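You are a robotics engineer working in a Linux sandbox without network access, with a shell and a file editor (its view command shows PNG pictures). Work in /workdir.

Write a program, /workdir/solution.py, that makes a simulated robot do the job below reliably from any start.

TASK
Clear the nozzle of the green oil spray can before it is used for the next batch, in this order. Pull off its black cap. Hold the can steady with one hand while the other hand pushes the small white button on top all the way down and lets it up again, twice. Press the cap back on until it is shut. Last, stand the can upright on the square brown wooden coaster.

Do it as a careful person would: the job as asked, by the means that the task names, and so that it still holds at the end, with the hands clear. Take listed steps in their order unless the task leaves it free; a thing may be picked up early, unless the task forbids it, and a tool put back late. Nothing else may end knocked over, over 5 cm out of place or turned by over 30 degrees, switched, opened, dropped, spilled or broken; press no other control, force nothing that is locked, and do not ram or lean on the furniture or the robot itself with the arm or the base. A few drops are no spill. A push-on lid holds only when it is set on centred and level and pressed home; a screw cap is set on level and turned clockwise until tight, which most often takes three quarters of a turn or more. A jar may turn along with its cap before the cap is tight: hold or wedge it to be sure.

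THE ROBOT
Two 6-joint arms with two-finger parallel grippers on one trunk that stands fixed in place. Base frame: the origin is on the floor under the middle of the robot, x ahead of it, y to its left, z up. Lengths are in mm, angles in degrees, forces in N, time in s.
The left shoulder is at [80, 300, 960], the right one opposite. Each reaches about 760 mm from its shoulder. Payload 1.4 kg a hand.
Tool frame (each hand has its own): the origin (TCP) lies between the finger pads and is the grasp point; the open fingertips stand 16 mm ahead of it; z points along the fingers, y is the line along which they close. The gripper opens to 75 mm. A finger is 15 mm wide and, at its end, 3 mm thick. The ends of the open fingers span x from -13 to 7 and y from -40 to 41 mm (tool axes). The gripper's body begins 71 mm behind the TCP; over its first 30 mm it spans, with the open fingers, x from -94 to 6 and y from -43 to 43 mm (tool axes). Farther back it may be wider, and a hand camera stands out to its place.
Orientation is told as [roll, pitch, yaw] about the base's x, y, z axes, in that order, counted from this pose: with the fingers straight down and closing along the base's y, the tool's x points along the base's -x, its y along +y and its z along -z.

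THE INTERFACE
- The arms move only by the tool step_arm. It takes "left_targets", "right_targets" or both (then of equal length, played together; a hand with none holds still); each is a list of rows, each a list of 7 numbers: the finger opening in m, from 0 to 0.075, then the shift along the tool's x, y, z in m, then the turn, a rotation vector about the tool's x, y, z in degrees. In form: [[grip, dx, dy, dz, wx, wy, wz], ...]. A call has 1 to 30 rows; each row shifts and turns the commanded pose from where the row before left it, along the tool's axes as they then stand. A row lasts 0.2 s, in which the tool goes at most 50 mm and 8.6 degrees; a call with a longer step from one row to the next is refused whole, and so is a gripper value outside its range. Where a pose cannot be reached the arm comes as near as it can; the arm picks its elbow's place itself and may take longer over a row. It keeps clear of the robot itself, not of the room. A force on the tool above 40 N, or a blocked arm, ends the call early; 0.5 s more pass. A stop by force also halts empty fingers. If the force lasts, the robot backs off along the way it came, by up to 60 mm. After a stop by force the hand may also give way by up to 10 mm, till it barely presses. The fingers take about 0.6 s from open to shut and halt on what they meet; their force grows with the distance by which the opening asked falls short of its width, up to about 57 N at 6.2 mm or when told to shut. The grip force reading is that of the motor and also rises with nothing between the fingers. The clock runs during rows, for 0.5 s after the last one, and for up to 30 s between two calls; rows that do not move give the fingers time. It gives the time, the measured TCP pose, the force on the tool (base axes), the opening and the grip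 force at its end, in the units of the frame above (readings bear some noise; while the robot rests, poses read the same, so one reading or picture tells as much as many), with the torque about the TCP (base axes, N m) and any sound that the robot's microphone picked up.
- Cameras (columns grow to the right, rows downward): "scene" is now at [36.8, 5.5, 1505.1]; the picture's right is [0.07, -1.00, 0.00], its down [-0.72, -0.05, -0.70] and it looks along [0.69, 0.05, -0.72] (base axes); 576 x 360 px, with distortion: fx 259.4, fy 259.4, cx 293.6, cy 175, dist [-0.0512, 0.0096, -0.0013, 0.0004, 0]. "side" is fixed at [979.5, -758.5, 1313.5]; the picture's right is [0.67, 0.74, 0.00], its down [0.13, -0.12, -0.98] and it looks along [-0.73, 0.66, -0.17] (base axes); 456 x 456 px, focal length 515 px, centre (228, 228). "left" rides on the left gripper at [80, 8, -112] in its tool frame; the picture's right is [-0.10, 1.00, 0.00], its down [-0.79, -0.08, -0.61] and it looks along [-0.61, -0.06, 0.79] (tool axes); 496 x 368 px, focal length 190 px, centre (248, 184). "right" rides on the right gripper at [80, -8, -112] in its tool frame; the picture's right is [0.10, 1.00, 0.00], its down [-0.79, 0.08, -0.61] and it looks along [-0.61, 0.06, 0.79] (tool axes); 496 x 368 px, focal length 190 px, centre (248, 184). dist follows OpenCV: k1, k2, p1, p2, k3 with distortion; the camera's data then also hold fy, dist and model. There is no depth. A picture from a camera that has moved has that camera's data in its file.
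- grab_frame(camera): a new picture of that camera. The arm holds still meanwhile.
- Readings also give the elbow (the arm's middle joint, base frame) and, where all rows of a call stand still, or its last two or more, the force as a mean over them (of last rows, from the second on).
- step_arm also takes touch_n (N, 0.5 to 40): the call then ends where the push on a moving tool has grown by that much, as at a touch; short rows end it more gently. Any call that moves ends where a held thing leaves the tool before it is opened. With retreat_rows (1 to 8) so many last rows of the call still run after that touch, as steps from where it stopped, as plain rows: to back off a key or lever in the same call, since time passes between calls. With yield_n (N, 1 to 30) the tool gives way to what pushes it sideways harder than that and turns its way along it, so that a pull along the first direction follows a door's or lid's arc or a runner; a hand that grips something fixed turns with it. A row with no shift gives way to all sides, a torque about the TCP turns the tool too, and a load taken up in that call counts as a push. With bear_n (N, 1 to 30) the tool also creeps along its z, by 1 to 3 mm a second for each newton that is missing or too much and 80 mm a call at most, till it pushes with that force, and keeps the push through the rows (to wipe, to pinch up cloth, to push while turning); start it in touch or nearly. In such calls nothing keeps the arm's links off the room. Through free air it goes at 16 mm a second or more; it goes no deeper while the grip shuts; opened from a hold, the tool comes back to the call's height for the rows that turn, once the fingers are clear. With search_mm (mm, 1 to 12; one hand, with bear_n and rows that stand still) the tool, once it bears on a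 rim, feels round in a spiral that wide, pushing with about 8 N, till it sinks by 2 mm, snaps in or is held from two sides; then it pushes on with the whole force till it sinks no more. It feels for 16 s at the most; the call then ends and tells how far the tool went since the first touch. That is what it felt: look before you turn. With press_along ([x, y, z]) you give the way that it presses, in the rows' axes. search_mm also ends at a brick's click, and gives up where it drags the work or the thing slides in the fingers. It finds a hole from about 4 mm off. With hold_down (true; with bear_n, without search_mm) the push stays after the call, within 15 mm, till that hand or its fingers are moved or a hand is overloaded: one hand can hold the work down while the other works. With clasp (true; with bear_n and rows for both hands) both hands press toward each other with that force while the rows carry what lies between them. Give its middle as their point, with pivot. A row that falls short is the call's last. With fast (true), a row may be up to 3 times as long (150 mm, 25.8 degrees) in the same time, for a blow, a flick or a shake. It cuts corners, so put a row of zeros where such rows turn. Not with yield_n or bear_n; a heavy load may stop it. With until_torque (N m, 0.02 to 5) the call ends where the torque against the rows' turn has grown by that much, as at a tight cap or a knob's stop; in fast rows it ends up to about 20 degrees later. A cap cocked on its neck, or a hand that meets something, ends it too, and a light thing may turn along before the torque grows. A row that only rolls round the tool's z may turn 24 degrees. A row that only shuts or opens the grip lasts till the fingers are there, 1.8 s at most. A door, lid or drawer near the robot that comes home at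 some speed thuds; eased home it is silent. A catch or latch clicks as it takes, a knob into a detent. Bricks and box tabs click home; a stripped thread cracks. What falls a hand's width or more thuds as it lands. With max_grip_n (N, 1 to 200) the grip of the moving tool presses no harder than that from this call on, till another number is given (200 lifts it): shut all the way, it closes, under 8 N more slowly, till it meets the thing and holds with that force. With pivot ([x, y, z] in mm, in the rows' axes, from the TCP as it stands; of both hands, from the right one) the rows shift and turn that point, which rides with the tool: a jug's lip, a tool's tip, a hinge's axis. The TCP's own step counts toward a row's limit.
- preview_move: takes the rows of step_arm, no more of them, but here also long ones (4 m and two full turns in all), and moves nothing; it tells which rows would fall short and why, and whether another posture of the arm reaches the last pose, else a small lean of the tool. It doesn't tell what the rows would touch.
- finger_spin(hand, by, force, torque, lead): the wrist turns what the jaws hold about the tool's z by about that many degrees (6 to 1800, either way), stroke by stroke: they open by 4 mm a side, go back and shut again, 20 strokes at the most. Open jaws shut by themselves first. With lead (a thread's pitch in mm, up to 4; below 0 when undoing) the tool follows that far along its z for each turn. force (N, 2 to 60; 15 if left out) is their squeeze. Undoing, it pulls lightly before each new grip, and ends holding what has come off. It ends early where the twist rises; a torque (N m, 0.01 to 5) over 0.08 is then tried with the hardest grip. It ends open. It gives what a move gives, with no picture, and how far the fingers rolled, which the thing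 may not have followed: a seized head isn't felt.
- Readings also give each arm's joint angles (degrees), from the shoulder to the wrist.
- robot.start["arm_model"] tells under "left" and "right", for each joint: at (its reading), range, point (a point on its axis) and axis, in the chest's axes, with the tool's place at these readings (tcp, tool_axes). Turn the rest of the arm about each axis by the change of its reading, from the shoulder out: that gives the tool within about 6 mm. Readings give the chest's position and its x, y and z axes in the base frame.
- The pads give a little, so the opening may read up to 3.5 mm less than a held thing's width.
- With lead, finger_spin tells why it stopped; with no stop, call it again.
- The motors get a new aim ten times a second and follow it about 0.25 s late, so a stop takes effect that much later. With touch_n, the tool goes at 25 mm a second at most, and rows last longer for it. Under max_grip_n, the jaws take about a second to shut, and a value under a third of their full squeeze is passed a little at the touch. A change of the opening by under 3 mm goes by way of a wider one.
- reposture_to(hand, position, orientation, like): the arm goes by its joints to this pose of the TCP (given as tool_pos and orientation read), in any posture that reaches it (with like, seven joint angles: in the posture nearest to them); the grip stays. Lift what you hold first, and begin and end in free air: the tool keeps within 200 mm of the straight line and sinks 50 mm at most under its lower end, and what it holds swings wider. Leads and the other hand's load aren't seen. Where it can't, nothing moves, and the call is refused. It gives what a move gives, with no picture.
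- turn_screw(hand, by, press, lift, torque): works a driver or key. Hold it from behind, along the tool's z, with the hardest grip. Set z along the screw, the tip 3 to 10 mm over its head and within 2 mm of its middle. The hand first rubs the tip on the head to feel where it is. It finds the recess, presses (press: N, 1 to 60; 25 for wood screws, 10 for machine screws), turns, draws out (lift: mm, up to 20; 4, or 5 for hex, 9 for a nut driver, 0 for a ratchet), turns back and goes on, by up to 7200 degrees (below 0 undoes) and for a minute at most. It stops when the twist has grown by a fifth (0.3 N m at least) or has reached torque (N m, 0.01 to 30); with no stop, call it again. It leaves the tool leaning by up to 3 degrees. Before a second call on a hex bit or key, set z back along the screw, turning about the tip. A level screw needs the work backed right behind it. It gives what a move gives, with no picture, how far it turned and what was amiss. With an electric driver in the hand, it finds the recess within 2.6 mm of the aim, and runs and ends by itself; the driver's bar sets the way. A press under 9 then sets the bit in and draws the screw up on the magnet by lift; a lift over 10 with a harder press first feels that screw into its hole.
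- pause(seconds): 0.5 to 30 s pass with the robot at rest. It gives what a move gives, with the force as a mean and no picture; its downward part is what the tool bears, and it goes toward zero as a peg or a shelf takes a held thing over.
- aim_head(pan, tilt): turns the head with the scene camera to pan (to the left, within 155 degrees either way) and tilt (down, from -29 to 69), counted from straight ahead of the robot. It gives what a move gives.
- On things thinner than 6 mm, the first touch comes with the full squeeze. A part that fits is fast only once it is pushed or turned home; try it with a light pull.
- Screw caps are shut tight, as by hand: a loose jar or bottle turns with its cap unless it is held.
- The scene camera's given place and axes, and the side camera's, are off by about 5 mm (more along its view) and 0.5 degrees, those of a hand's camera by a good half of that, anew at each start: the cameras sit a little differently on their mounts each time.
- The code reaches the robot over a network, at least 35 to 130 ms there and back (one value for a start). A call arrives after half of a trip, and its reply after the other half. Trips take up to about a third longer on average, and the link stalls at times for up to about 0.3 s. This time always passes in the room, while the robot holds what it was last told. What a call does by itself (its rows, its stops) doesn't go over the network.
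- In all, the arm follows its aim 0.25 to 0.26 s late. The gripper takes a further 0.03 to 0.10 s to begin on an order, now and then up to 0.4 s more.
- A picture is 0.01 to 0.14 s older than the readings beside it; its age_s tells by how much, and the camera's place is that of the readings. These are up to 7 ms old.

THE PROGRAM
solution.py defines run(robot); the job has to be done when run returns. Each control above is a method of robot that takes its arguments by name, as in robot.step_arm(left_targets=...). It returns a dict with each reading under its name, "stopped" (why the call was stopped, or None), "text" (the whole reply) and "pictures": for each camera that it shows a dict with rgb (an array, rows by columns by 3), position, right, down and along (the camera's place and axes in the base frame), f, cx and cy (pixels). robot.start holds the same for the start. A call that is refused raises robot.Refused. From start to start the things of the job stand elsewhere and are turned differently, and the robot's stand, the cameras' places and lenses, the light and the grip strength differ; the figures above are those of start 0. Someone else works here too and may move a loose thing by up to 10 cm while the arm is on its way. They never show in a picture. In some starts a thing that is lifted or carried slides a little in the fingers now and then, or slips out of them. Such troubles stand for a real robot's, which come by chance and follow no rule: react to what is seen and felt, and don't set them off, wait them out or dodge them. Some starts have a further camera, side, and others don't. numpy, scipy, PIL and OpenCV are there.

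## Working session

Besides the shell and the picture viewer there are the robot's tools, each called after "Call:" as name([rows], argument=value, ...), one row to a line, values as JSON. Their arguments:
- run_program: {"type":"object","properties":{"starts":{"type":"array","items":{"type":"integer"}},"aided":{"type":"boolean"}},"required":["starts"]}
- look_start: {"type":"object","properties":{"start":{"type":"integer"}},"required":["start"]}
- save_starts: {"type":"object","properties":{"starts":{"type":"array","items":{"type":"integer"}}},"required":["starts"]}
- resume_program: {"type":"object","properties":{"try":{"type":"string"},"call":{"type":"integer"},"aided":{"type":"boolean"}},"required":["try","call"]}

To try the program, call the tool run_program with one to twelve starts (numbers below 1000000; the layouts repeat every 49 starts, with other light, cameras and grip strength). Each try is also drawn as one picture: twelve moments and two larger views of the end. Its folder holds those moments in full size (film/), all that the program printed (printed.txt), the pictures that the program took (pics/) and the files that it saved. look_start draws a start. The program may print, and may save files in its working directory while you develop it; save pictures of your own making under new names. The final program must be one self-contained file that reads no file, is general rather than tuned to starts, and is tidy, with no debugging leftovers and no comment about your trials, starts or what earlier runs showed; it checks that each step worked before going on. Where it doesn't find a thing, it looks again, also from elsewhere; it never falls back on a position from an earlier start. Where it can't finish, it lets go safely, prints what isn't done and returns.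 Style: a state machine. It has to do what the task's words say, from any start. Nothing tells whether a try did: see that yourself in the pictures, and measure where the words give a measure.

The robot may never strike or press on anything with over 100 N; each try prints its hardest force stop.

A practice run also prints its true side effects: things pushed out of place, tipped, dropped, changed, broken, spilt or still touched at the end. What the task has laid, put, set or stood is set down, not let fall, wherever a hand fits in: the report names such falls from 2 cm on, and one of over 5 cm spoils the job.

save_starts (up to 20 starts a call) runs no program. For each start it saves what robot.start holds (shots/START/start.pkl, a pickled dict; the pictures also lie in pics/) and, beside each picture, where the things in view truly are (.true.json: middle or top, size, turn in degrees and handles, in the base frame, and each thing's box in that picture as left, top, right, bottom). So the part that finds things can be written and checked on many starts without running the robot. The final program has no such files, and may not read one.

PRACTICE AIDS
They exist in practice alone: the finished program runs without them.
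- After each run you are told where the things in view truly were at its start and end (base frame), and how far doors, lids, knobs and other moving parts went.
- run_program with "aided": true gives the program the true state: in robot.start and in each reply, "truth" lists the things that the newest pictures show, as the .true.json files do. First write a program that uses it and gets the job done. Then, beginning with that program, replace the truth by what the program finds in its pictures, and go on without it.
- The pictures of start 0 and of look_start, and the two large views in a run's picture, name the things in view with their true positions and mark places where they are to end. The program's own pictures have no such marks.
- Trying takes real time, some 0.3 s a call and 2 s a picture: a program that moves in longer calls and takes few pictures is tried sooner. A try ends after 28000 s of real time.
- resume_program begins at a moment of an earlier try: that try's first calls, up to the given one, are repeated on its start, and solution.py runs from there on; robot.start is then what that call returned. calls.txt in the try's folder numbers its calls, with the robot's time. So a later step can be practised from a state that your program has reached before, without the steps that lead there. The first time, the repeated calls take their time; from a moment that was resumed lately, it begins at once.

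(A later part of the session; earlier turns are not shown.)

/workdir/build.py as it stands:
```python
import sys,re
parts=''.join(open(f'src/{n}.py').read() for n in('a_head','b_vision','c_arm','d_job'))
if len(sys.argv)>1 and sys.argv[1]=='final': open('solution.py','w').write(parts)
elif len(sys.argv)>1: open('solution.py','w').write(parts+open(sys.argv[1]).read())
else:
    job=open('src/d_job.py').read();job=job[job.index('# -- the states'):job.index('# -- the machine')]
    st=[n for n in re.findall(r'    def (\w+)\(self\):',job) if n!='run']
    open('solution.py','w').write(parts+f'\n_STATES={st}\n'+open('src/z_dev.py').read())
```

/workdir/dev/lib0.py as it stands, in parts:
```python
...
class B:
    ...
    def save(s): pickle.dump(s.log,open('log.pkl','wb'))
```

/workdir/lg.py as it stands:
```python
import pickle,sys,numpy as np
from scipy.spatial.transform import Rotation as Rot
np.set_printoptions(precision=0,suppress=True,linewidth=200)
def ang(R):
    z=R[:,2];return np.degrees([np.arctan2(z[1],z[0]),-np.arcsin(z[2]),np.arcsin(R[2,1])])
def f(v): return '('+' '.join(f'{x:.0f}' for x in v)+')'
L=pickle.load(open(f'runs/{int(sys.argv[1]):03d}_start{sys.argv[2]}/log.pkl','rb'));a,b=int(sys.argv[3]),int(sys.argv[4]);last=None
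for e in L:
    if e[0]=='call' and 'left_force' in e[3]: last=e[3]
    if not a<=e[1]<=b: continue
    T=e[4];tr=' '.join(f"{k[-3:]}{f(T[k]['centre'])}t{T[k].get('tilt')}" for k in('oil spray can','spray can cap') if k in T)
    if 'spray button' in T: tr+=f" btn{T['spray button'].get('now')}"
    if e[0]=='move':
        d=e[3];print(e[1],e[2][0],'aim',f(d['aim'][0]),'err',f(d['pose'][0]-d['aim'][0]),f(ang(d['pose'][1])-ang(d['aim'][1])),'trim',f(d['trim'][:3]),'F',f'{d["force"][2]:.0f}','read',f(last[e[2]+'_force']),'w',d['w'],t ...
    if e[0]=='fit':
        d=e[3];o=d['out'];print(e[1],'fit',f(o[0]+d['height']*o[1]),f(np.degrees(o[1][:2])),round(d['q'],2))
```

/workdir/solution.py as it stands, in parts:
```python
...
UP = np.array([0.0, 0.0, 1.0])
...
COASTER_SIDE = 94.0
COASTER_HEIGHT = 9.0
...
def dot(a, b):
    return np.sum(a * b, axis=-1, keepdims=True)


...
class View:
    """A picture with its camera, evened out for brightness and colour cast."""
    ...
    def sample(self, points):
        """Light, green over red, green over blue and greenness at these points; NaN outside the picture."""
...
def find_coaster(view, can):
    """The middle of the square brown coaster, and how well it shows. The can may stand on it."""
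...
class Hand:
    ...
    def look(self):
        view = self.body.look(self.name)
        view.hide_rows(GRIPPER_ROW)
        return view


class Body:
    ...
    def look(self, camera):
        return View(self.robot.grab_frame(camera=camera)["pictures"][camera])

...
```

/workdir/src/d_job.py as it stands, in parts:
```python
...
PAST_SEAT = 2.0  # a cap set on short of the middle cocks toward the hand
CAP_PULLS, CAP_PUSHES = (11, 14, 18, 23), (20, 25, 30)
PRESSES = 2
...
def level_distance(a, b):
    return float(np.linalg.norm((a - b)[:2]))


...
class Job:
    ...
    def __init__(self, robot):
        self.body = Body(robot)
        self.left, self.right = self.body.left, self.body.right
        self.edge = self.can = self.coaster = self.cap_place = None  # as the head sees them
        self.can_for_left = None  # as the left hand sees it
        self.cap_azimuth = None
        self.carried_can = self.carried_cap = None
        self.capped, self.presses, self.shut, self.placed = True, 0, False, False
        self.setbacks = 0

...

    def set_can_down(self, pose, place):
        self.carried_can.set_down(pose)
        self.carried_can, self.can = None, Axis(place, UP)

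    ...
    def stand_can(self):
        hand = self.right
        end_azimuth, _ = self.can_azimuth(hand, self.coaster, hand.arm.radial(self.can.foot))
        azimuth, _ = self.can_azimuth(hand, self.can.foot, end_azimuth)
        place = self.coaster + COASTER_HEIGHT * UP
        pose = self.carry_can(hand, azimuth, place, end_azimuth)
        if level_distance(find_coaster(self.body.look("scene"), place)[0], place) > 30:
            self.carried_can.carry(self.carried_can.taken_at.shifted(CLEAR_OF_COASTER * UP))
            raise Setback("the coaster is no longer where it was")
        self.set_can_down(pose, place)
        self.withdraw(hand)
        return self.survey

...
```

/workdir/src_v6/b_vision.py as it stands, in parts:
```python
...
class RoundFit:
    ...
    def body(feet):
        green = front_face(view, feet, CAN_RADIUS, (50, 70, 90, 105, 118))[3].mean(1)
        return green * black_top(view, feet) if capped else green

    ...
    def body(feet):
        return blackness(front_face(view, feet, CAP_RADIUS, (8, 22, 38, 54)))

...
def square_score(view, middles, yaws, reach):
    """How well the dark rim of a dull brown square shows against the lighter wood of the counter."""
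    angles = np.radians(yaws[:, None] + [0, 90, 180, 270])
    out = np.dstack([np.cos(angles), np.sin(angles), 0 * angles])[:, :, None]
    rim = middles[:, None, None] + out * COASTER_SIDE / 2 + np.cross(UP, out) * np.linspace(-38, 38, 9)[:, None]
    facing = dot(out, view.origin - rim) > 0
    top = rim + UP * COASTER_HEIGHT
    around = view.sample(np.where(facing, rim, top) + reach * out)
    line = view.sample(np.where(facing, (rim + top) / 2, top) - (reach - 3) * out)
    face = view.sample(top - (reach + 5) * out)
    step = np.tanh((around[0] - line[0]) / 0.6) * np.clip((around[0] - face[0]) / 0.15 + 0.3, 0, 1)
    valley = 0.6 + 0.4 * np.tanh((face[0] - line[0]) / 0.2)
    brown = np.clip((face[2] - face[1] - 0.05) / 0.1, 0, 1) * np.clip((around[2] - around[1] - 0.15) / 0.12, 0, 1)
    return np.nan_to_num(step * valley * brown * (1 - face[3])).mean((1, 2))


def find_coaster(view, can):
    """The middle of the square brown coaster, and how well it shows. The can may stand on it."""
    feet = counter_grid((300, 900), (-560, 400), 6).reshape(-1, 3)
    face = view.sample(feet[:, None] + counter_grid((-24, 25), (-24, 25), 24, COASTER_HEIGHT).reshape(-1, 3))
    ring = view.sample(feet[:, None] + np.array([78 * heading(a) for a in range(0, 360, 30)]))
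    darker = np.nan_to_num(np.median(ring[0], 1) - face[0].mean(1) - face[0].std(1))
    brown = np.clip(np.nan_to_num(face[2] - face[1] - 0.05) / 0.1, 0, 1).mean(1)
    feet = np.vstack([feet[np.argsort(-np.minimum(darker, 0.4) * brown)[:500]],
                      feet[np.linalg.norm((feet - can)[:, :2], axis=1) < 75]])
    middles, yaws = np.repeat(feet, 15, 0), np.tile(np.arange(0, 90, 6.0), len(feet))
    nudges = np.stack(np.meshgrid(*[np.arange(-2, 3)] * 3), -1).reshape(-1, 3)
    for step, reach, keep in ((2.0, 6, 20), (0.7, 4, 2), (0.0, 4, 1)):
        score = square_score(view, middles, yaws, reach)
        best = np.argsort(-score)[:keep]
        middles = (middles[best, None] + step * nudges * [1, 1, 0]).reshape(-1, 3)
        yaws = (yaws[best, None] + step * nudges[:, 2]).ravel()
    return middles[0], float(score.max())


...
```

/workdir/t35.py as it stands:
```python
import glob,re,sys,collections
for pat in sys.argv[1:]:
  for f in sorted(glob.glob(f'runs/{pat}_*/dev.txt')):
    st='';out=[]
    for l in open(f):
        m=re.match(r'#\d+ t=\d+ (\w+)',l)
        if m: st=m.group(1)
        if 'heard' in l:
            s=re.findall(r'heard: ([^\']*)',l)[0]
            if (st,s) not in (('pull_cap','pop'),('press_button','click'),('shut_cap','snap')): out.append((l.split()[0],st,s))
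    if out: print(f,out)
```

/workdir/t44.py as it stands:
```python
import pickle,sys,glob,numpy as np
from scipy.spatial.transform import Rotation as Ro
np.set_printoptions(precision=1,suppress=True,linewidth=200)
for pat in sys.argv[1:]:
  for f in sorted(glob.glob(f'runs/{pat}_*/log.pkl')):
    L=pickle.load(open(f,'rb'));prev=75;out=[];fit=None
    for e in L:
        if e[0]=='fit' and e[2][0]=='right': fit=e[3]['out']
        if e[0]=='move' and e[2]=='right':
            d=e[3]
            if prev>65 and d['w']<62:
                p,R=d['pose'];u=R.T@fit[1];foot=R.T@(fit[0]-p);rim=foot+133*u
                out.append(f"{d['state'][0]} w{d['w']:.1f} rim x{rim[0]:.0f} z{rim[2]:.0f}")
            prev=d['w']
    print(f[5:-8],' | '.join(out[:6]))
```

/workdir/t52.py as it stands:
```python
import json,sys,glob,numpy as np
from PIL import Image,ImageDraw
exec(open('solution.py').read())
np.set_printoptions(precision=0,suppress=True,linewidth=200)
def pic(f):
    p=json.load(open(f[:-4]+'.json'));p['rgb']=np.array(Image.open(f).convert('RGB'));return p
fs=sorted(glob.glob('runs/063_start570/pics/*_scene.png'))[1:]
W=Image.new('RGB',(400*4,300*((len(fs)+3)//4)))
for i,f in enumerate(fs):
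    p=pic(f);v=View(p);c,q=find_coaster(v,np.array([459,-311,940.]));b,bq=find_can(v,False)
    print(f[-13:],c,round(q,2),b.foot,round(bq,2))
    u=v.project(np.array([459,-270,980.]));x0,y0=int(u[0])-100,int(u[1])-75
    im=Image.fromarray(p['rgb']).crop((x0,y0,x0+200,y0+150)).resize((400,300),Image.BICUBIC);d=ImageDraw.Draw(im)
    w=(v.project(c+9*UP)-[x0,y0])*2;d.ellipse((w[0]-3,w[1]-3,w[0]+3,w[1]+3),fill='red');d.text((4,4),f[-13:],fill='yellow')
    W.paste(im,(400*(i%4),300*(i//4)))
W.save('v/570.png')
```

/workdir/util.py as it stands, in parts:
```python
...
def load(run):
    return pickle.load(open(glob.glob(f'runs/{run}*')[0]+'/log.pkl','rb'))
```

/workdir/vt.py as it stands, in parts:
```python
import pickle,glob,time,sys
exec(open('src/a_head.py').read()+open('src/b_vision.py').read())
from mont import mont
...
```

View /workdir/v/570b.png

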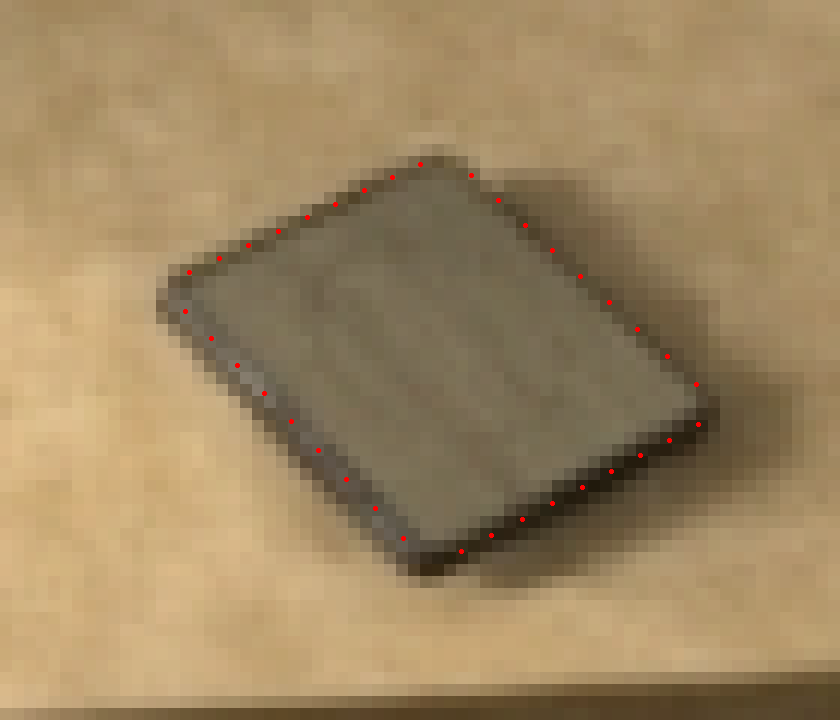

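```bash
cd /workdir && cat > t55.py <<'E'
import json,sys,glob,pickle,numpy as np
from PIL import Image
from multiprocessing import Pool
exec(open('solution.py').read())
np.set_printoptions(precision=2,suppress=True,linewidth=200)
def pic(f):
    p=json.load(open(f[:-4]+'.json'));p['rgb']=np.array(Image.open(f).convert('RGB'));return p
def make(mode):
  def sq(view, middles, yaws, reach):
    angles = np.radians(yaws[:, None] + [0, 90, 180, 270])
    out = np.dstack([np.cos(angles), np.sin(angles), 0 * angles])[:, :, None]
    rim = middles[:, None, None] + out * COASTER_SIDE / 2 + np.cross(UP, out) * np.linspace(-38, 38, 9)[:, None]
    facing = dot(out, view.origin - rim) > 0
    top = rim + UP * COASTER_HEIGHT
    around = view.sample(np.where(facing, rim, top) + reach * out)
    line = view.sample(np.where(facing, (rim + top) / 2, top) - (reach - 3) * out)
    face = view.sample(top - (reach + 5) * out)
    lighter=np.clip((around[0] - face[0]) / 0.15 + 0.3, 0, 1)
    warmer=np.clip(((around[2]-around[1])-(face[2]-face[1]))/0.08,0,1)
    redder=np.clip((face[1]-around[1])/0.05,0,1)
    valley = 0.6 + 0.4 * np.tanh((face[0] - line[0]) / 0.2)
    brown = np.clip((face[2] - face[1] - 0.05) / 0.1, 0, 1) * np.clip((around[2] - around[1] - 0.15) / 0.12, 0, 1)
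    groove=np.clip((face[0]-line[0])/0.15,0,1)
    k={0:0.6,1:0.6,2:0.6,3:0.35,4:0.35,5:0.35}[mode]
    gate={0:lighter,1:np.maximum(lighter,warmer),2:np.maximum(lighter,redder),3:lighter,4:np.maximum(lighter,groove),5:np.maximum(lighter,redder*groove)}[mode]
    s=np.nan_to_num(np.tanh((around[0] - line[0]) / k)*gate * valley * brown * (1 - face[3])).mean((1, 2))
    d=np.linalg.norm((middles-AT[0])[:,:2],axis=1)
    return s*((d>30) if AT[1]==1 else (d<20) if AT[1]==2 else 1)
  return sq
AT=[np.zeros(3),0];M=range(6)
def job(d):
    global square_score
    g=sorted(glob.glob(d+'/pics/*_scene.png'))[1:];R=[]
    if len(g)<5 or len(g)>6 and '570' not in d: return R
    square_score=make(0);AT[1]=0;c=find_coaster(View(pic(g[-1 if '570' not in d else 0])),np.zeros(3))[0]
    for kind,f in ((0,g[0]),(1,g[-2]),(2,g[-1]))+(((1,g[-1]),(1,g[-5]),(1,g[3])) if '570' in d else ()):
        v=View(pic(f));r=[int(d.split('start')[1]),kind]
        for m in M:
            square_score=make(m)
            for w in (2,1): AT[:]=c,w;r.append(find_coaster(v,c)[1])
        R.append(r)
    return R
if __name__=='__main__':
    ds=sorted(glob.glob('runs/04[3489]*')+glob.glob('runs/05[25]*')+glob.glob('runs/06[23]*'))
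    A=np.array(sum(Pool(2).map(job,ds),[]));np.save('v/t55.npy',A)
    for kind in range(3):
        B=A[A[:,1]==kind];print('kind',kind,len(B))
        for m in M:
            t,f=B[:,2+2*m],B[:,3+2*m];print(m,'true',np.percentile(t,[0,3,10,50]),'false',np.percentile(f,[50,90,97,100]),'ratio',np.percentile(t/f,[0,3,10,50]))
    print(A[A[:,0]==570])
E
time timeout 570 python t55.py
```

```text
kind 0 58
0 true [0.01 0.07 0.21 0.57] false [0.23 0.49 0.55 0.63] ratio [0.02 0.13 0.42 2.58]
1 true [0.01 0.07 0.21 0.59] false [0.23 0.54 0.63 0.66] ratio [0.02 0.12 0.39 2.65]
2 true [0.01 0.07 0.21 0.59] false [0.23 0.54 0.62 0.66] ratio [0.02 0.12 0.39 2.63]
3 true [0.02 0.11 0.27 0.73] false [0.29 0.62 0.69 0.78] ratio [0.03 0.16 0.42 2.59]
4 true [0.01 0.11 0.27 0.75] false [0.29 0.7  0.8  0.82] ratio [0.02 0.15 0.38 2.6 ]
5 true [0.02 0.11 0.27 0.75] false [0.29 0.7  0.79 0.82] ratio [0.03 0.15 0.39 2.61]
kind 1 61
0 true [0.02 0.08 0.18 0.48] false [0.22 0.3  0.46 0.49] ratio [0.09 0.18 0.53 2.09]
1 true [0.03 0.08 0.2  0.48] false [0.22 0.31 0.47 0.54] ratio [0.13 0.16 0.49 2.11]
2 true [0.03 0.08 0.2  0.48] false [0.22 0.3  0.47 0.54] ratio [0.12 0.16 0.49 2.12]
3 true [0.03 0.11 0.25 0.58] false [0.27 0.38 0.56 0.57] ratio [0.11 0.21 0.55 2.11]
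4 true [0.05 0.11 0.26 0.59] false [0.29 0.42 0.58 0.65] ratio [0.14 0.19 0.5  2.  ]
5 true [0.05 0.11 0.26 0.59] false [0.28 0.4  0.58 0.65] ratio [0.15 0.19 0.5  2.14]
kind 2 58
0 true [0.09 0.11 0.19 0.49] false [0.21 0.31 0.45 0.49] ratio [0.45 0.48 0.98 2.37]
1 true [0.09 0.11 0.19 0.49] false [0.21 0.31 0.46 0.53] ratio [0.45 0.46 1.07 2.4 ]
2 true [0.09 0.11 0.19 0.49] false [0.21 0.31 0.46 0.53] ratio [0.46 0.47 1.05 2.38]
3 true [0.14 0.15 0.24 0.59] false [0.26 0.38 0.55 0.58] ratio [0.48 0.5  1.01 2.23]
4 true [0.14 0.15 0.24 0.6 ] false [0.27 0.38 0.58 0.64] ratio [0.41 0.48 1.03 2.26]
5 true [0.14 0.15 0.24 0.6 ] false [0.27 0.38 0.58 0.63] ratio [0.41 0.48 1.05 2.27]
[[570.     0.     0.23   0.14   0.39   0.19   0.38   0.19   0.33   0.15   0.55   0.26   0.54   0.26]
 [570.     1.     0.23   0.13   0.37   0.19   0.36   0.18   0.32   0.16   0.49   0.25   0.48   0.24]
 [570.     2.     0.2    0.24   0.33   0.25   0.33   0.24   0.27   0.26   0.43   0.27   0.42   0.27]
 [570.     1.     0.2    0.24   0.33   0.25   0.33   0.24   0.27   0.26   0.43   0.27   0.42   0.27]
 [570.     1.     0.18   0.27   0.34   0.27   0.33   0.27   0.25   0.3    0.45   0.31   0.44   0.3 ]
 [570.     1.     0.2    0.16   0.33   0.19   0.33   0.19   0.28   0.16   0.46   0.26   0.45   0.26]]
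real	4m33.430s
user	7m26.679s
sys	1m7.807s
```

```bash
cd /workdir && sed -i "s/M=range(6)/M=range(2)/; s/g\[-1 if '570' not in d else 0\]/g[-3 if '570' not in d else 0]/; s/((0,g\[0\]),(1,g\[-2\])/((0,g[-3] if '570' not in d else g[0]),(1,g[-2])/" t55.py && sed -i "s/    print(A\[A\[:,0\]==570\])/    print(A[np.argsort(A[:,4]\/A[:,5])[:14]])/" t55.py && time timeout 570 python t55.py
```

```text
kind 0 58
0 true [0.23 0.34 0.44 0.57] false [0.21 0.25 0.26 0.26] ratio [1.64 1.8  2.28 2.7 ]
1 true [0.39 0.42 0.46 0.6 ] false [0.21 0.25 0.26 0.26] ratio [2.02 2.16 2.54 2.75]
kind 1 61
0 true [0.18 0.2  0.37 0.48] false [0.21 0.26 0.27 0.29] ratio [0.67 1.18 1.8  2.31]
1 true [0.32 0.33 0.39 0.49] false [0.21 0.26 0.28 0.29] ratio [1.22 1.54 1.85 2.33]
kind 2 58
0 true [0.2  0.35 0.41 0.5 ] false [0.2  0.24 0.25 0.27] ratio [0.83 2.01 2.25 2.49]
1 true [0.33 0.37 0.43 0.5 ] false [0.2  0.24 0.25 0.27] ratio [1.34 1.99 2.32 2.52]
[[570.     1.     0.18   0.27   0.34   0.27]
 [570.     2.     0.2    0.24   0.33   0.25]
 [570.     1.     0.2    0.24   0.33   0.25]
 [410.     1.     0.26   0.21   0.32   0.2 ]
 [570.     1.     0.2    0.16   0.33   0.19]
 [523.     1.     0.49   0.27   0.49   0.27]
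 [527.     1.     0.51   0.28   0.52   0.28]
 [563.     1.     0.53   0.29   0.53   0.29]
 [507.     1.     0.38   0.19   0.38   0.2 ]
 [570.     1.     0.23   0.13   0.37   0.19]
 [550.     2.     0.47   0.23   0.47   0.24]
 [514.     1.     0.5    0.26   0.5    0.25]
 [410.     2.     0.32   0.16   0.34   0.17]
 [570.     0.     0.23   0.14   0.39   0.19]]
real	1m31.228s
user	2m33.772s
sys	0m21.962s
```

```bash
cd /workdir && python - <<'E'
p='src/b_vision.py';s=open(p).read()
a=s[s.index('    step = np.tanh((around[0] - line[0]) / 0.6)'):s.index('def find_coaster(')]
b='''    wood, dull = around[2] - around[1], face[2] - face[1]
    lighter_or_warmer = np.clip(np.maximum((around[0] - face[0]) / 0.15 + 0.3, (wood - dull) / 0.08), 0, 1)
    step = np.tanh((around[0] - line[0]) / 0.6) * lighter_or_warmer
    valley = 0.6 + 0.4 * np.tanh((face[0] - line[0]) / 0.2)
    brown = np.clip((dull - 0.05) / 0.1, 0, 1) * np.clip((wood - 0.15) / 0.12, 0, 1)
    return np.nan_to_num(step * valley * brown * (1 - face[3])).mean((1, 2))


'''
s=s.replace(a,b)
a='"""How well the dark rim of a dull brown square shows against the lighter wood of the counter."""'
assert a in s;s=s.replace(a,'"""How well the dark rim of a dull brown square shows against the wood of the counter, lit or in its shadow."""')
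open(p,'w').write(s)
p='src/d_job.py';s=open(p).read()
a='''        if level_distance(find_coaster(self.body.look("scene"), place)[0], place) > 30:
'''
b='''        if self.coaster_seems_gone():
'''
assert a in s;s=s.replace(a,b)
a='''    def set_can_down(self, pose, place):
'''
b='''    def coaster_seems_gone(self):
        """Looks for the coaster under the carried can. The hand may hide it, so each place is doubted only once."""
        if any(level_distance(place, self.coaster) < 15 for place in self.doubted_places):
            return False
        self.doubted_places.append(self.coaster)
        return level_distance(find_coaster(self.body.look("scene"), self.coaster)[0], self.coaster) > 30

    def set_can_down(self, pose, place):
'''
assert a in s;s=s.replace(a,b)
a='''        self.cap_azimuth = None
'''
b='''        self.cap_azimuth = None
        self.doubted_places = []
'''
assert a in s;s=s.replace(a,b)
open(p,'w').write(s)
E
python build.py final && awk 'length>120' solution.py | wc -l && python t52.py | head -12 && python build.py
```

```text
0
005_scene.png [ 462. -320.  940.] 0.39 [574.  26. 940.] 0.54
145_scene.png [561.   7. 940.] 0.12 [414.  97. 940.] 0.36
189_scene.png [ 461. -319.  940.] 0.4 [409.  95. 940.] 0.57
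236_scene.png [ 461. -319.  940.] 0.33 [ 476. -324.  940.] 0.37
247_scene.png [ 461. -318.  940.] 0.35 [ 488. -340.  940.] 0.64
249_scene.png [ 460. -316.  940.] 0.33 [ 486. -338.  940.] 0.62
251_scene.png [ 463. -319.  940.] 0.4 [ 491. -344.  940.] 0.65
273_scene.png [ 463. -319.  940.] 0.35 [ 444. -300.  940.] 0.33
288_scene.png [ 463. -318.  940.] 0.36 [ 489. -341.  940.] 0.62
290_scene.png [ 461. -316.  940.] 0.34 [ 488. -336.  940.] 0.62
292_scene.png [ 465. -319.  940.] 0.4 [ 493. -344.  940.] 0.65
320_scene.png [ 465. -319.  940.] 0.36 [ 452. -304.  940.] 0.33
```

Call:
run_program(starts=[570,530,525], aided=true)

```text
start 570: the program ran to its end; ended at 570 s after 489 calls; force stops 0; side effects: none; picture: runs/064_start570/film.png
truly, at the start (base frame, mm): oil spray can middle [570.0, 26.0, 1016.0], turned -20.0 degrees; wooden coaster middle [459.0, -311.0, 944.0], turned 115.0 degrees
truly, at the end (base frame, mm): oil spray can middle [463.0, -306.0, 1025.0], turned 41.0 degrees; wooden coaster middle [463.0, -311.0, 944.0], turned 115.0 degrees; spray can cap middle [463.0, -306.0, 1113.0], turned 29.0 degrees
truly, parts that move: kitchen scale tare button slides from 0 (shut) to 2 (open) mm: -0 at the start, -0 to -0 on the way, -0 at the end; spray button slides from 0 (shut) to 3 (open) mm: -0 at the start, -0 to 3 on the way, -0 at the end; top drawer slides from 0 (shut) to 615 (open) mm: 0 at the start, 0 to 0 on the way, 0 at the end
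#238 slid 23; #471 slid 18; #473 slid 14; #475 slid -10; #479 slid -21; Done.

start 530: the program ran to its end; ended at 266 s after 225 calls; force stops 0; side effects: none; picture: runs/064_start530/film.png
truly, at the start (base frame, mm): oil spray can middle [577.0, -93.0, 1016.0], turned 97.0 degrees; wooden coaster middle [544.0, -254.0, 944.0], turned -39.0 degrees
truly, at the end (base frame, mm): oil spray can middle [538.0, -253.0, 1025.0], turned 135.0 degrees; wooden coaster middle [544.0, -254.0, 944.0], turned -39.0 degrees; spray can cap middle [538.0, -253.0, 1113.0], turned 137.0 degrees; measuring jug middle [715.0, -540.0, 1012.0], turned -70.0 degrees
truly, parts that move: kitchen scale tare button slides from 0 (shut) to 2 (open) mm: -0 at the start, -0 to -0 on the way, -0 at the end; spray button slides from 0 (shut) to 3 (open) mm: -0 at the start, -0 to 3 on the way, -0 at the end; top drawer slides from 0 (shut) to 615 (open) mm: 0 at the start, 0 to 0 on the way, 0 at the end; kettle switch turns from 0 (shut) to 14 (open) degrees: 0 at the start, 0 to 0 on the way, 0 at the end
#40 slid 13; Done.

start 525: the program ran to its end; ended at 409 s after 302 calls; force stops 0; side effects: none; picture: runs/064_start525/film.png
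truly, at the start (base frame, mm): oil spray can middle [584.0, 125.0, 1016.0], turned 115.0 degrees; wooden coaster middle [519.0, -67.0, 944.0], turned 50.0 degrees; spray can cap middle [584.0, 125.0, 1104.0], turned 115.0 degrees; sponge middle [650.0, -525.0, 926.0]
truly, at the end (base frame, mm): oil spray can middle [514.0, -67.0, 1025.0], turned 126.0 degrees; wooden coaster middle [519.0, -67.0, 944.0], turned 50.0 degrees; spray can cap middle [514.0, -67.0, 1113.0], turned 127.0 degrees; measuring jug middle [715.0, -340.0, 1012.0], turned -70.0 degrees; sponge middle [650.0, -525.0, 926.0]
truly, parts that move: kitchen scale tare button slides from 0 (shut) to 2 (open) mm: -0 at the start, -0 to -0 on the way, -0 at the end; spray button slides from 0 (shut) to 3 (open) mm: -0 at the start, -0 to 2.4 on the way, -0 at the end
#79 pull_cap Setback: the cap does not come off
#124 pull_cap Setback: the cap does not come off
#172 slid 0; #280 slid 26; Done.
```

```bash
cd /workdir && python build.py final; sed -n '/stand_can/,$p' runs/064_start570/dev.txt | cut -c1-130; python t35.py 064
```

```text
#158 t=200 stand_can ay can[412, 99, 1016]t0 an cap[412, 99, 1104]t0 oaster[459, -311, 944]t0
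  #161 fit right [ 438.    80.4 1000.3] d [ 24.5 -18.6 -31.7] lean [1.7 8.1] q 0.58
  #167 fit right [ 461.2  101.2 1009.9] d [23.2 20.8  9.5] lean [1.1 7.1] q 0.66
  #170 fit right [ 449.5   94.9 1016.5] d [-11.7  -6.3   6.6] lean [0.6 6.4] q 0.64
  #172 fit right [ 443.4   93.7 1018.4] d [-6.1 -1.2  2. ] lean [0.  5.9] q 0.52
  #177 fit right [ 443.    94.8 1017.3] d [-0.4  1.1 -1.1] lean [-0.8  5.6] q 0.62
  #180 fit right [ 448.5   91.8 1022. ] d [ 4.9 -2.1 16.8] lean [1.1 5.7] q 0.45
  #183 fit right [ 449.6   61.7 1037.9] d [ 2.8 -3.  16.6] lean [-0.4  4.8] q 0.49
  #194 fit right [ 469.4 -203.2 1028.1] d [-5.6 -4.9  9.1] lean [4.9 6.6] q 0.53
  #197 fit right [ 471.8 -232.3 1032.2] d [-5.8 -4.7  9.1] lean [5.5 6.5] q 0.51
  #204 fit right [ 484.4 -329.7 1030.2] d [-6.5 -4.8  8. ] lean [6.2 6.4] q 0.45
#211 t=259 survey ay can[470, -337, 1025]t0 an cap[470, -337, 1113]t0 oaster[459, -311, 944]t0
#212 t=259 stand_can ay can[470, -337, 1025]t0 an cap[470, -337, 1113]t0 oaster[459, -311, 944]t0
  #214 fit right [ 481.1 -340.4 1035.3] d [ 6.6  6.6 -5.7] lean [5.7 0.8] q 0.39
  #214 fit right [ 476.5 -341.   991.7] d [  2.    6.  -49.3] lean [9.3 1.1] q 0.57
  #218 fit right [ 481.6 -336.7 1005.6] d [ 5.1  4.3 13.9] lean [7.9 2.4] q 0.58
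  #223 fit right [ 482.8 -338.8 1010.2] d [ 1.2 -2.1  4.6] lean [7.6 2.4] q 0.61
  #226 fit right [ 485.8 -337.9 1015.3] d [2.9 0.9 5.1] lean [9.2 2.2] q 0.57
  #229 fit right [ 486.9 -337.  1017.6] d [1.2 0.9 2.4] lean [9.5 2. ] q 0.60
  #232 fit right [ 484.3 -337.7 1016.6] d [-2.6 -0.6 -1. ] lean [9.4 2. ] q 0.60
  #238 fit right [ 479.6 -338.7 1015.9] d [-5.7 -0.3 -6.7] lean [9. 2.] q 0.53
  SLID [22.9 -0.6  0.2] 1.3238532534894503
  #240 fit right [ 481.8 -338.5 1030.9] d [ 1.8  0.5 14.9] lean [8.8 2.1] q 0.54
  #242 fit right [ 475.5 -309.3 1036.4] d [ 2.4  0.2 15.3] lean [7.4 1.9] q 0.55
  #243 None ['heard: pop']
  #245 fit right [ 467.2 -308.5 1025.1] d [ 1.4  0.5 14.4] lean [11.4  2. ] q 0.53
#255 t=302 survey ay can[456, -305, 1025]t0 an cap[455, -305, 1115]t0 oaster[460, -311, 944]t0
#256 t=302 bring_can ay can[456, -305, 1025]t0 an cap[455, -305, 1115]t0 oaster[460, -311, 944]t0
  #258 fit right [ 467.1 -298.3 1012.4] d [  6.6  15.2 -28.6] lean [ 3.2 -0.6] q 0.54
  #262 fit right [ 506.9 -295.1 1021.5] d [39.8  3.2  9.1] lean [4.6 1.2] q 0.69
  #266 fit right [ 487.4 -302.1 1024.7] d [-19.5  -6.9   3.3] lean [4.8 2. ] q 0.58
  #271 fit right [ 472.5 -304.8 1018.2] d [-14.8  -2.7  -6.6] lean [7.1 2.5] q 0.57
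  #275 fit right [ 472.1 -305.  1017.8] d [-0.5 -0.2 -0.4] lean [7.5 2.6] q 0.57
  #278 fit right [ 472.  -306.1 1027.2] d [ 3.6 -0.4 14. ] lean [7.  2.3] q 0.48
  #281 fit right [ 468.6 -236.6 1034. ] d [ 6.   1.4 15.3] lean [9.2 4.8] q 0.53
  #283 fit right [ 462.2 -201.6 1034.4] d [ 5.8  1.5 15.5] lean [8.6 5.5] q 0.53
  #285 fit right [ 457.8 -166.7 1028.5] d [ 4.9  1.5 15.4] lean [7.1 5.8] q 0.48
  #298 fit right [ 425.8  111.2 1023. ] d [ 3.4  3.8 15.1] lean [1.5 7.6] q 0.55
#305 t=354 hold_can ay can[405, 113, 1016]t0 an cap[405, 113, 1106]t0 oaster[460, -311, 944]t0
  #308 fit right [ 424.2  116.3 1022. ] d [ 14.2  16.3 -14. ] lean [ 2.3 -1. ] q 0.70
  #312 fit right [ 427.6  117.4 1023. ] d [3.4 1.1 1. ] lean [2.7 0.9] q 0.67
  #315 fit right [ 428.4  114.5 1022.2] d [ 0.9 -3.  -0.8] lean [2. 3.] q 0.68
  #320 fit right [ 427.4  114.4 1022.7] d [-1.  -0.1  0.5] lean [1.7 3.9] q 0.66
  #325 fit right [ 426.2  114.1 1023.9] d [-1.1 -0.2  1.2] lean [1.7 3.5] q 0.66
#329 t=377 pull_cap ay can[405, 113, 1016]t0 an cap[406, 113, 1106]t0 oaster[460, -311, 944]t0
  #331 fit left [ 403.2  111.9 1131.1] d [-6.8 11.9 10.1] lean [-2.5  2.1] q 0.65
  #333 fit left [ 400.9  113.8 1130.6] d [-2.3  1.9 -0.5] lean [-1.7  1.1] q 0.64
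  #336 fit left [ 401.6  114.8 1129.2] d [ 0.8  1.1 -1.4] lean [-1.6  2.1] q 0.64
#339 t=394 park_cap ay can[405, 112, 1016]t0 an cap[407, 110, 1154]t11 oaster[460, -311, 944]t0
  #342 fit left [ 397.8  120.8 1182.1] d [-0.1  0.6 16.4] lean [-5.8 13.7] q 0.57
  #345 fit left [ 410.4  242.5 1032.4] d [ 2.7 -2.  16.4] lean [-2.4  3. ] q 0.74
  #348 fit left [ 413.3  242.5 1008.4] d [ 2.8 -1.8 16.5] lean [-2.1  2.3] q 0.75
  #354 fit left [416.9 241.8 996.3] d [ 7.  -2.6 -0. ] lean [-2.2  0.9] q 0.83
#355 t=413 fetch_cap ay can[405, 112, 1016]t0 an cap[417, 240, 971]t0 oaster[460, -311, 944]t0
  #358 fit left [424.4 241.1 994.4] d [5.4 1.1 6.4] lean [-3.6  1.3] q 0.89
  #361 fit left [417.7 239.4 995.6] d [-6.7 -1.7  1.2] lean [-3.4  1.7] q 0.83
  #363 fit left [415.4 240.4 995.4] d [-2.3  1.  -0.1] lean [-1.7  1.1] q 0.77
  #366 fit left [414.8 241.2 995. ] d [-0.6  0.9 -0.4] lean [-1.7  1.3] q 0.81
  #369 fit left [ 417.6  242.5 1016.7] d [ 0.6  1.4 15.2] lean [-1.4  1.1] q 0.71
#370 t=428 shut_cap ay can[405, 112, 1016]t0 an cap[419, 241, 999]t0 oaster[460, -311, 944]t0
  #372 fit left [ 367.8  196.  1160.1] d [ 0.2  3.8 15.6] lean [-2.   1.4] q 0.63
  #373 fit left [ 403.5  112.5 1081.3] d [ 0.4 -0.5  3.1] lean [-2.   2.6] q 0.65
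  #378 fit left [ 403.1  111.2 1078.9] d [-0.4 -1.3 -2.4] lean [-2.2  3.2] q 0.61
  #384 None ['heard: snap']
#385 t=448 let_go ay can[405, 111, 1016]t0 an cap[405, 109, 1105]t3 oaster[460, -311, 944]t0
#395 t=467 survey ay can[404, 112, 1016]t0 an cap[404, 112, 1104]t0 oaster[460, -311, 944]t0
#396 t=467 stand_can ay can[404, 112, 1016]t0 an cap[404, 112, 1104]t0 oaster[460, -311, 944]t0
  #399 fit right [ 464.   109.3 1013.1] d [ 58.5  -2.7 -18.9] lean [4.6 5.2] q 0.56
  #403 fit right [ 444.5  107.3 1008.4] d [-19.4  -2.   -4.7] lean [5.2 8.5] q 0.61
  #406 fit right [ 442.1  106.6 1014.8] d [-2.5 -0.7  6.4] lean [1.2 6.6] q 0.63
  #411 fit right [ 430.5  103.7 1012. ] d [-11.6  -3.   -2.7] lean [3.3 7.3] q 0.53
  #415 fit right [ 432.1  105.5 1014.2] d [1.6 1.8 2.2] lean [4.9 7.9] q 0.54
  #420 fit right [ 436.8  104.6 1016.7] d [ 4.6 -0.9  2.4] lean [2.4 7.1] q 0.60
  #425 fit right [ 433.6  100.9 1020.4] d [-4.1 -3.1 10.5] lean [4.5 7. ] q 0.46
  #436 fit right [ 469.1 -199.3 1024.8] d [-4.  -2.4 10.1] lean [5.3 6.5] q 0.49
  #439 fit right [ 475.8 -231.2 1040.7] d [-4.9 -2.4 10.3] lean [4.7 6.1] q 0.46
  #447 fit right [ 485.4 -330.8 1031.4] d [-6.5 -3.1  9.5] lean [8.3 7.8] q 0.47
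#454 t=532 survey ay can[465, -340, 1025]t0 an cap[464, -340, 1113]t0 oaster[460, -311, 944]t0
#455 t=532 stand_can ay can[465, -340, 1025]t0 an cap[464, -340, 1113]t0 oaster[460, -311, 944]t0
  #457 fit right [ 476.3 -344.5 1033.3] d [ 7.8  4.5 -7.7] lean [2.9 0.8] q 0.41
  #457 fit right [ 474.  -345.   992.2] d [  5.5   4.  -48.8] lean [7.7 1.1] q 0.58
  #460 fit right [ 479.5 -340.8 1005.8] d [ 5.5  4.3 13.6] lean [7.1 2.1] q 0.64
  #463 fit right [ 479.7 -340.4 1011.1] d [0.2 0.4 5.4] lean [7.6 2.1] q 0.65
  #468 fit right [ 481.1 -341.1 1015.6] d [ 1.3 -0.7  4.5] lean [8.3 1.8] q 0.60
  #471 fit right [ 478.  -342.2 1005.6] d [-0.7 -1.6 -2.7] lean [8.8 1.9] q 0.41
  SLID [17.5 -1.4  3.3] 0.2969448492050067
  #473 fit right [ 481.  -341.2 1010. ] d [2.1 0.7 0.4] lean [7.9 2. ] q 0.40
  SLID [13.6  1.   4.6] 0.9966088273668573
  #475 fit right [ 483.  -342.1 1036.3] d [ 3.4  1.  24.9] lean [8.3 1.9] q 0.39
  SLID [-9.8  0.1 -2.5] 0.1695966867145367
  #479 fit right [ 477.3 -308.2 1042.7] d [ 5.4  1.4 35.5] lean [8.4 2.2] q 0.47
  SLID [-20.5  -0.   -4.4] 0.070665693532323
  #481 fit right [ 473.8 -309.2 1024.2] d [ 1.9  0.1 14.6] lean [8.  2.1] q 0.44
#488 t=570 survey ay can[463, -306, 1025]t0 an cap[463, -306, 1113]t0 oaster[463, -311, 944]t0
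#489 t=570 end ay can[463, -306, 1025]t0 an cap[463, -306, 1113]t0 oaster[463, -311, 944]t0
runs/064_start525/dev.txt [('#128', 'let_go', 'pop'), ('#133', 'let_go', 'snap')]
runs/064_start570/dev.txt [('#243', 'stand_can', 'pop')]
```

```bash
cd /workdir && sed -n '/hold_can/,/park_cap/p' runs/064_start525/dev.txt | cut -c1-130 | grep -v "fit" ; python t44.py 064; python lg.py 64 525 72 81; python lg.py 64 525 118 126;  python lg.py 64 525 160 174
```

```text
#46 t=56 hold_can ay can[414, 97, 1016]t0 an cap[414, 97, 1104]t0 oaster[519, -67, 944]t0
#67 t=76 pull_cap ay can[413, 97, 1016]t0 an cap[412, 97, 1105]t0 oaster[519, -67, 944]t0
  SETBACK the cap does not come off
#79 t=100 recover ay can[413, 95, 1016]t0 an cap[413, 95, 1105]t0 oaster[519, -67, 944]t0
#81 t=103 let_go ay can[413, 95, 1016]t0 an cap[413, 95, 1105]t0 oaster[519, -67, 944]t0
#91 t=122 survey ay can[413, 95, 1016]t0 an cap[413, 95, 1104]t0 oaster[519, -67, 944]t0
#92 t=122 hold_can ay can[413, 95, 1016]t0 an cap[413, 95, 1104]t0 oaster[519, -67, 944]t0
#108 t=143 pull_cap ay can[413, 94, 1016]t1 an cap[412, 94, 1105]t0 oaster[519, -67, 944]t0
  SETBACK the cap does not come off
#124 t=170 recover ay can[412, 92, 1016]t0 an cap[411, 92, 1105]t0 oaster[519, -67, 944]t0
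#126 t=173 let_go ay can[411, 92, 1016]t0 an cap[411, 92, 1105]t0 oaster[519, -67, 944]t0
  #128 None ['heard: pop']
  #133 None ['heard: snap']
#136 t=192 survey ay can[412, 91, 1016]t0 an cap[411, 91, 1103]t1 oaster[519, -67, 944]t0
#137 t=192 hold_can ay can[412, 91, 1016]t0 an cap[411, 91, 1103]t1 oaster[519, -67, 944]t0
#151 t=211 pull_cap ay can[409, 90, 1016]t1 an cap[407, 90, 1104]t2 oaster[519, -67, 944]t0
  #156 None ['heard: pop']
#166 t=239 park_cap ay can[408, 86, 1016]t0 an cap[406, 91, 1146]t4 oaster[519, -67, 944]t0
064_start525 b w54.4 rim x-40 z-3 | h w55.4 rim x-33 z1 | h w54.9 rim x-37 z-1 | h w54.8 rim x-40 z-0 | s w54.8 rim x-41 z-4
064_start530 b w55.1 rim x-41 z-3 | h w55.4 rim x-36 z1 | s w55.1 rim x-42 z-3
064_start570 b w55.6 rim x-40 z-0 | h w55.4 rim x-40 z-1 | s w55.2 rim x-41 z-2 | s w55.4 rim x-41 z-2 | b w55.4 rim x-41 z-2 | h w55.0 rim x-36 z1
72 l aim (408 95 1138) err (-2 1 4) (-0 -1 0) trim (0 0 0) F 0 read (1 1 2) w 75.0 can(413 97 1016)t0 cap(412 97 1105)t0
73 l aim (408 95 1138) err (1 -0 -0) (0 0 0) trim (1 -1 -4) F 0 read (-2 2 -0) w 75.0 can(413 97 1016)t0 cap(412 97 1105)t0
74 fit (410 90 1137) (-5 1) 0.58
75 l aim (408 95 1138) err (0 -1 -1) (0 0 0) trim (1 -1 -4) F 0 read (-1 1 1) w 57.3 can(413 97 1016)t0 cap(413 97 1105)t0
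76 l aim (408 95 1138) err (1 -1 2) (0 -0 1) trim (1 -1 -4) F 7 read (1 1 -3) w 57.3 can(413 96 1016)t0 cap(413 96 1105)t0
76 r aim (418 107 1046) err (-0 0 1) (-0 -0 0) trim (1 -0 5) F -7 read (-2 -2 5) w 55.4 can(413 96 1016)t0 cap(413 96 1105)t0
77 l aim (408 95 1138) err (1 -1 2) (0 -0 0) trim (1 -1 -4) F 7 read (3 0 1) w 57.3 can(413 96 1016)t0 cap(413 96 1105)t0
77 r aim (418 107 1046) err (0 -1 2) (-0 -0 0) trim (1 -0 5) F -7 read (0 -0 5) w 55.4 can(413 96 1016)t0 cap(413 96 1105)t0
78 l aim (408 95 1138) err (1 -1 2) (0 -0 0) trim (1 -1 -4) F 7 read (3 -0 -2) w 57.3 can(413 96 1016)t0 cap(413 96 1105)t0
78 r aim (418 107 1046) err (-0 -1 1) (-0 -0 0) trim (1 -0 5) F -7 read (-5 -2 4) w 55.2 can(413 96 1016)t0 cap(413 96 1105)t0
79 l aim (408 95 1138) err (1 -2 2) (0 -0 0) trim (1 -1 -4) F 7 read (6 -0 -0) w 57.3 can(413 95 1016)t0 cap(413 95 1105)t0
79 r aim (418 107 1046) err (-1 -1 1) (0 -0 0) trim (1 -0 5) F -7 read (-2 -2 4) w 55.2 can(413 95 1016)t0 cap(413 95 1105)t0
80 l aim (409 94 1140) err (-1 -1 -2) (-0 0 -0) trim (1 -1 -4) F 0 read (-0 1 1) w 57.3 can(413 95 1016)t0 cap(413 95 1105)t0
81 r aim (417 106 1047) err (1 -1 2) (-0 -0 -0) trim (1 -0 5) F 0 read (-2 -1 -2) w 55.2 can(413 95 1016)t0 cap(413 95 1105)t0
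118 l aim (403 96 1139) err (0 0 1) (0 -0 0) trim (1 -0 -1) F 0 read (-3 0 -1) w 75.0 can(412 94 1016)t1 cap(412 94 1105)t0
119 fit (407 89 1140) (-8 5) 0.56
120 l aim (403 96 1139) err (0 -0 1) (-0 -0 0) trim (1 -0 -1) F 0 read (-2 0 0) w 57.3 can(412 94 1016)t0 cap(412 94 1105)t0
121 l aim (403 96 1139) err (1 -0 3) (0 -0 0) trim (1 -0 -1) F 7 read (2 -0 -2) w 57.3 can(412 93 1016)t1 cap(411 93 1105)t0
121 r aim (417 105 1046) err (0 -1 -2) (-0 0 0) trim (0 -2 7) F -7 read (-0 -0 5) w 54.9 can(412 93 1016)t1 cap(411 93 1105)t0
122 l aim (403 96 1139) err (1 -0 3) (0 -0 0) trim (1 -0 -1) F 7 read (2 -1 -2) w 57.3 can(412 93 1016)t0 cap(411 93 1105)t0
122 r aim (417 105 1046) err (-1 -2 -1) (-0 0 0) trim (0 -2 7) F -7 read (4 2 7) w 54.9 can(412 93 1016)t0 cap(411 93 1105)t0
123 l aim (403 96 1139) err (1 -1 3) (0 -0 0) trim (1 -0 -1) F 7 read (-3 1 -9) w 57.3 can(412 92 1016)t0 cap(411 92 1105)t0
123 r aim (417 105 1046) err (-1 -2 -2) (-0 1 0) trim (0 -2 7) F -7 read (-4 -2 4) w 54.9 can(412 92 1016)t0 cap(411 92 1105)t0
124 l aim (403 96 1139) err (1 -1 3) (0 -0 0) trim (1 -0 -1) F 7 read (-2 0 -7) w 57.3 can(412 92 1016)t0 cap(411 92 1105)t0
124 r aim (417 105 1046) err (-1 -2 -2) (-0 0 0) trim (0 -2 7) F -7 read (2 -0 7) w 54.9 can(412 92 1016)t0 cap(411 92 1105)t0
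125 l aim (404 95 1142) err (-1 -0 -2) (-0 0 -0) trim (1 -0 -1) F 0 read (-2 1 -1) w 57.3 can(412 92 1016)t0 cap(411 92 1105)t0
126 r aim (416 103 1044) err (0 -1 2) (-0 -0 -0) trim (0 -2 7) F 0 read (-6 -2 0) w 54.9 can(411 92 1016)t0 cap(411 92 1105)t0
160 fit (404 81 1139) (-8 3) 0.6
161 l aim (402 86 1138) err (-0 -0 1) (0 -0 0) trim (1 -2 -4) F 0 read (-0 2 3) w 57.4 can(409 89 1016)t1 cap(408 89 1104)t1
162 l aim (402 86 1138) err (1 -0 3) (0 -0 0) trim (1 -2 -4) F 7 read (-0 1 -4) w 57.4 can(409 88 1016)t1 cap(408 89 1104)t1
162 r aim (415 102 1043) err (-1 -2 -3) (-0 0 0) trim (-3 -2 4) F -7 read (-1 -0 4) w 54.8 can(409 88 1016)t1 cap(408 89 1104)t1
163 l aim (402 86 1138) err (1 -1 3) (0 -0 0) trim (1 -2 -4) F 7 read (3 2 -1) w 57.4 can(409 88 1016)t0 cap(408 88 1104)t1
163 r aim (415 102 1043) err (-2 -2 -3) (0 0 1) trim (-3 -2 4) F -7 read (-1 0 4) w 54.8 can(409 88 1016)t0 cap(408 88 1104)t1
164 l aim (402 86 1138) err (1 -1 3) (0 -1 0) trim (1 -2 -4) F 7 read (3 0 -1) w 57.3 can(408 87 1016)t0 cap(407 88 1104)t1
164 r aim (415 102 1043) err (-3 -2 -3) (0 0 1) trim (-3 -2 4) F -7 read (-2 -1 5) w 54.6 can(408 87 1016)t0 cap(407 88 1104)t1
165 l aim (402 86 1138) err (7 -10 68) (1 -12 10) trim (1 -2 -4) F 7 read (-2 1 2) w 57.4 can(408 86 1016)t0 cap(420 76 1170)t10
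165 r aim (415 102 1043) err (-3 -3 -3) (0 0 1) trim (-3 -2 4) F -7 read (-2 -1 4) w 54.4 can(408 86 1016)t0 cap(420 76 1170)t10
166 l aim (392 97 1188) err (5 -3 -5) (0 1 -0) trim (1 -2 -4) F 0 read (4 -2 1) w 57.4 can(408 86 1016)t0 cap(406 91 1146)t4
166 r aim (415 102 1043) err (-3 -3 -1) (0 -0 1) trim (-3 -2 4) F 0 read (-1 -1 0) w 54.4 can(408 86 1016)t0 cap(406 91 1146)t4
167 l aim (392 97 1188) err (5 -3 -5) (0 1 -0) trim (1 -2 -4) F 0 read (2 -2 1) w 57.4 can(408 86 1016)t0 cap(406 91 1146)t4
168 l aim (392 97 1188) err (1 0 -2) (0 0 -0) trim (-3 1 0) F 0 read (3 -2 1) w 57.4 can(408 86 1016)t0 cap(402 94 1149)t4
169 fit (394 91 1186) (-9 10) 0.55
170 l aim (358 169 1188) err (1 1 -1) (-0 -0 -1) trim (-3 1 0) F 0 read (2 -0 2) w 57.4 can(408 86 1016)t0 cap(367 166 1154)t6 btn-0.0
171 l aim (422 212 1038) err (-4 1 4) (-1 -1 -0) trim (-3 1 0) F 0 read (-0 0 1) w 57.4 can(408 86 1016)t0 cap(423 215 1007)t7 btn-0.0
172 fit (422 208 1041) (-2 -5) 0.73
173 l aim (423 213 1037) err (-1 1 -2) (-0 1 -1) trim (-3 1 0) F 0 read (4 1 2) w 57.4 can(408 86 1016)t0 cap(429 212 1000)t1 btn-0.0
174 fit (425 209 1035) (-7 2) 0.72
```

```bash
cd /workdir && sed -i 's/CAP_PULLS, CAP_PUSHES = (11, 14, 18, 23), (20, 25, 30)/CAP_PULLS, CAP_PUSHES = (11, 14, 18, 23, 28), (20, 25, 30)/' src/d_job.py && python build.py final && awk 'length>120' solution.py | wc -l && diff solution.py solution_v6_final.py; rm -rf src_v7; cp -r src src_v7; cp solution.py solution_v7_final.py
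```

```text
0
391c391
<     """How well the dark rim of a dull brown square shows against the wood of the counter, lit or in its shadow."""
---
>     """How well the dark rim of a dull brown square shows against the lighter wood of the counter."""
400,402c400
<     wood, dull = around[2] - around[1], face[2] - face[1]
<     lighter_or_warmer = np.clip(np.maximum((around[0] - face[0]) / 0.15 + 0.3, (wood - dull) / 0.08), 0, 1)
<     step = np.tanh((around[0] - line[0]) / 0.6) * lighter_or_warmer
---
>     step = np.tanh((around[0] - line[0]) / 0.6) * np.clip((around[0] - face[0]) / 0.15 + 0.3, 0, 1)
404c402
<     brown = np.clip((dull - 0.05) / 0.1, 0, 1) * np.clip((wood - 0.15) / 0.12, 0, 1)
---
>     brown = np.clip((face[2] - face[1] - 0.05) / 0.1, 0, 1) * np.clip((around[2] - around[1] - 0.15) / 0.12, 0, 1)
681c679
< CAP_PULLS, CAP_PUSHES = (11, 14, 18, 23, 28), (20, 25, 30)
---
> CAP_PULLS, CAP_PUSHES = (11, 14, 18, 23), (20, 25, 30)
826d823
<         self.doubted_places = []
905,911d901
<     def coaster_seems_gone(self):
<         """Looks for the coaster under the carried can. The hand may hide it, so each place is doubted only once."""
<         if any(level_distance(place, self.coaster) < 15 for place in self.doubted_places):
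<             return False
<         self.doubted_places.append(self.coaster)
<         return level_distance(find_coaster(self.body.look("scene"), self.coaster)[0], self.coaster) > 30
< 
1074c1064
<         if self.coaster_seems_gone():
---
>         if level_distance(find_coaster(self.body.look("scene"), place)[0], place) > 30:
```

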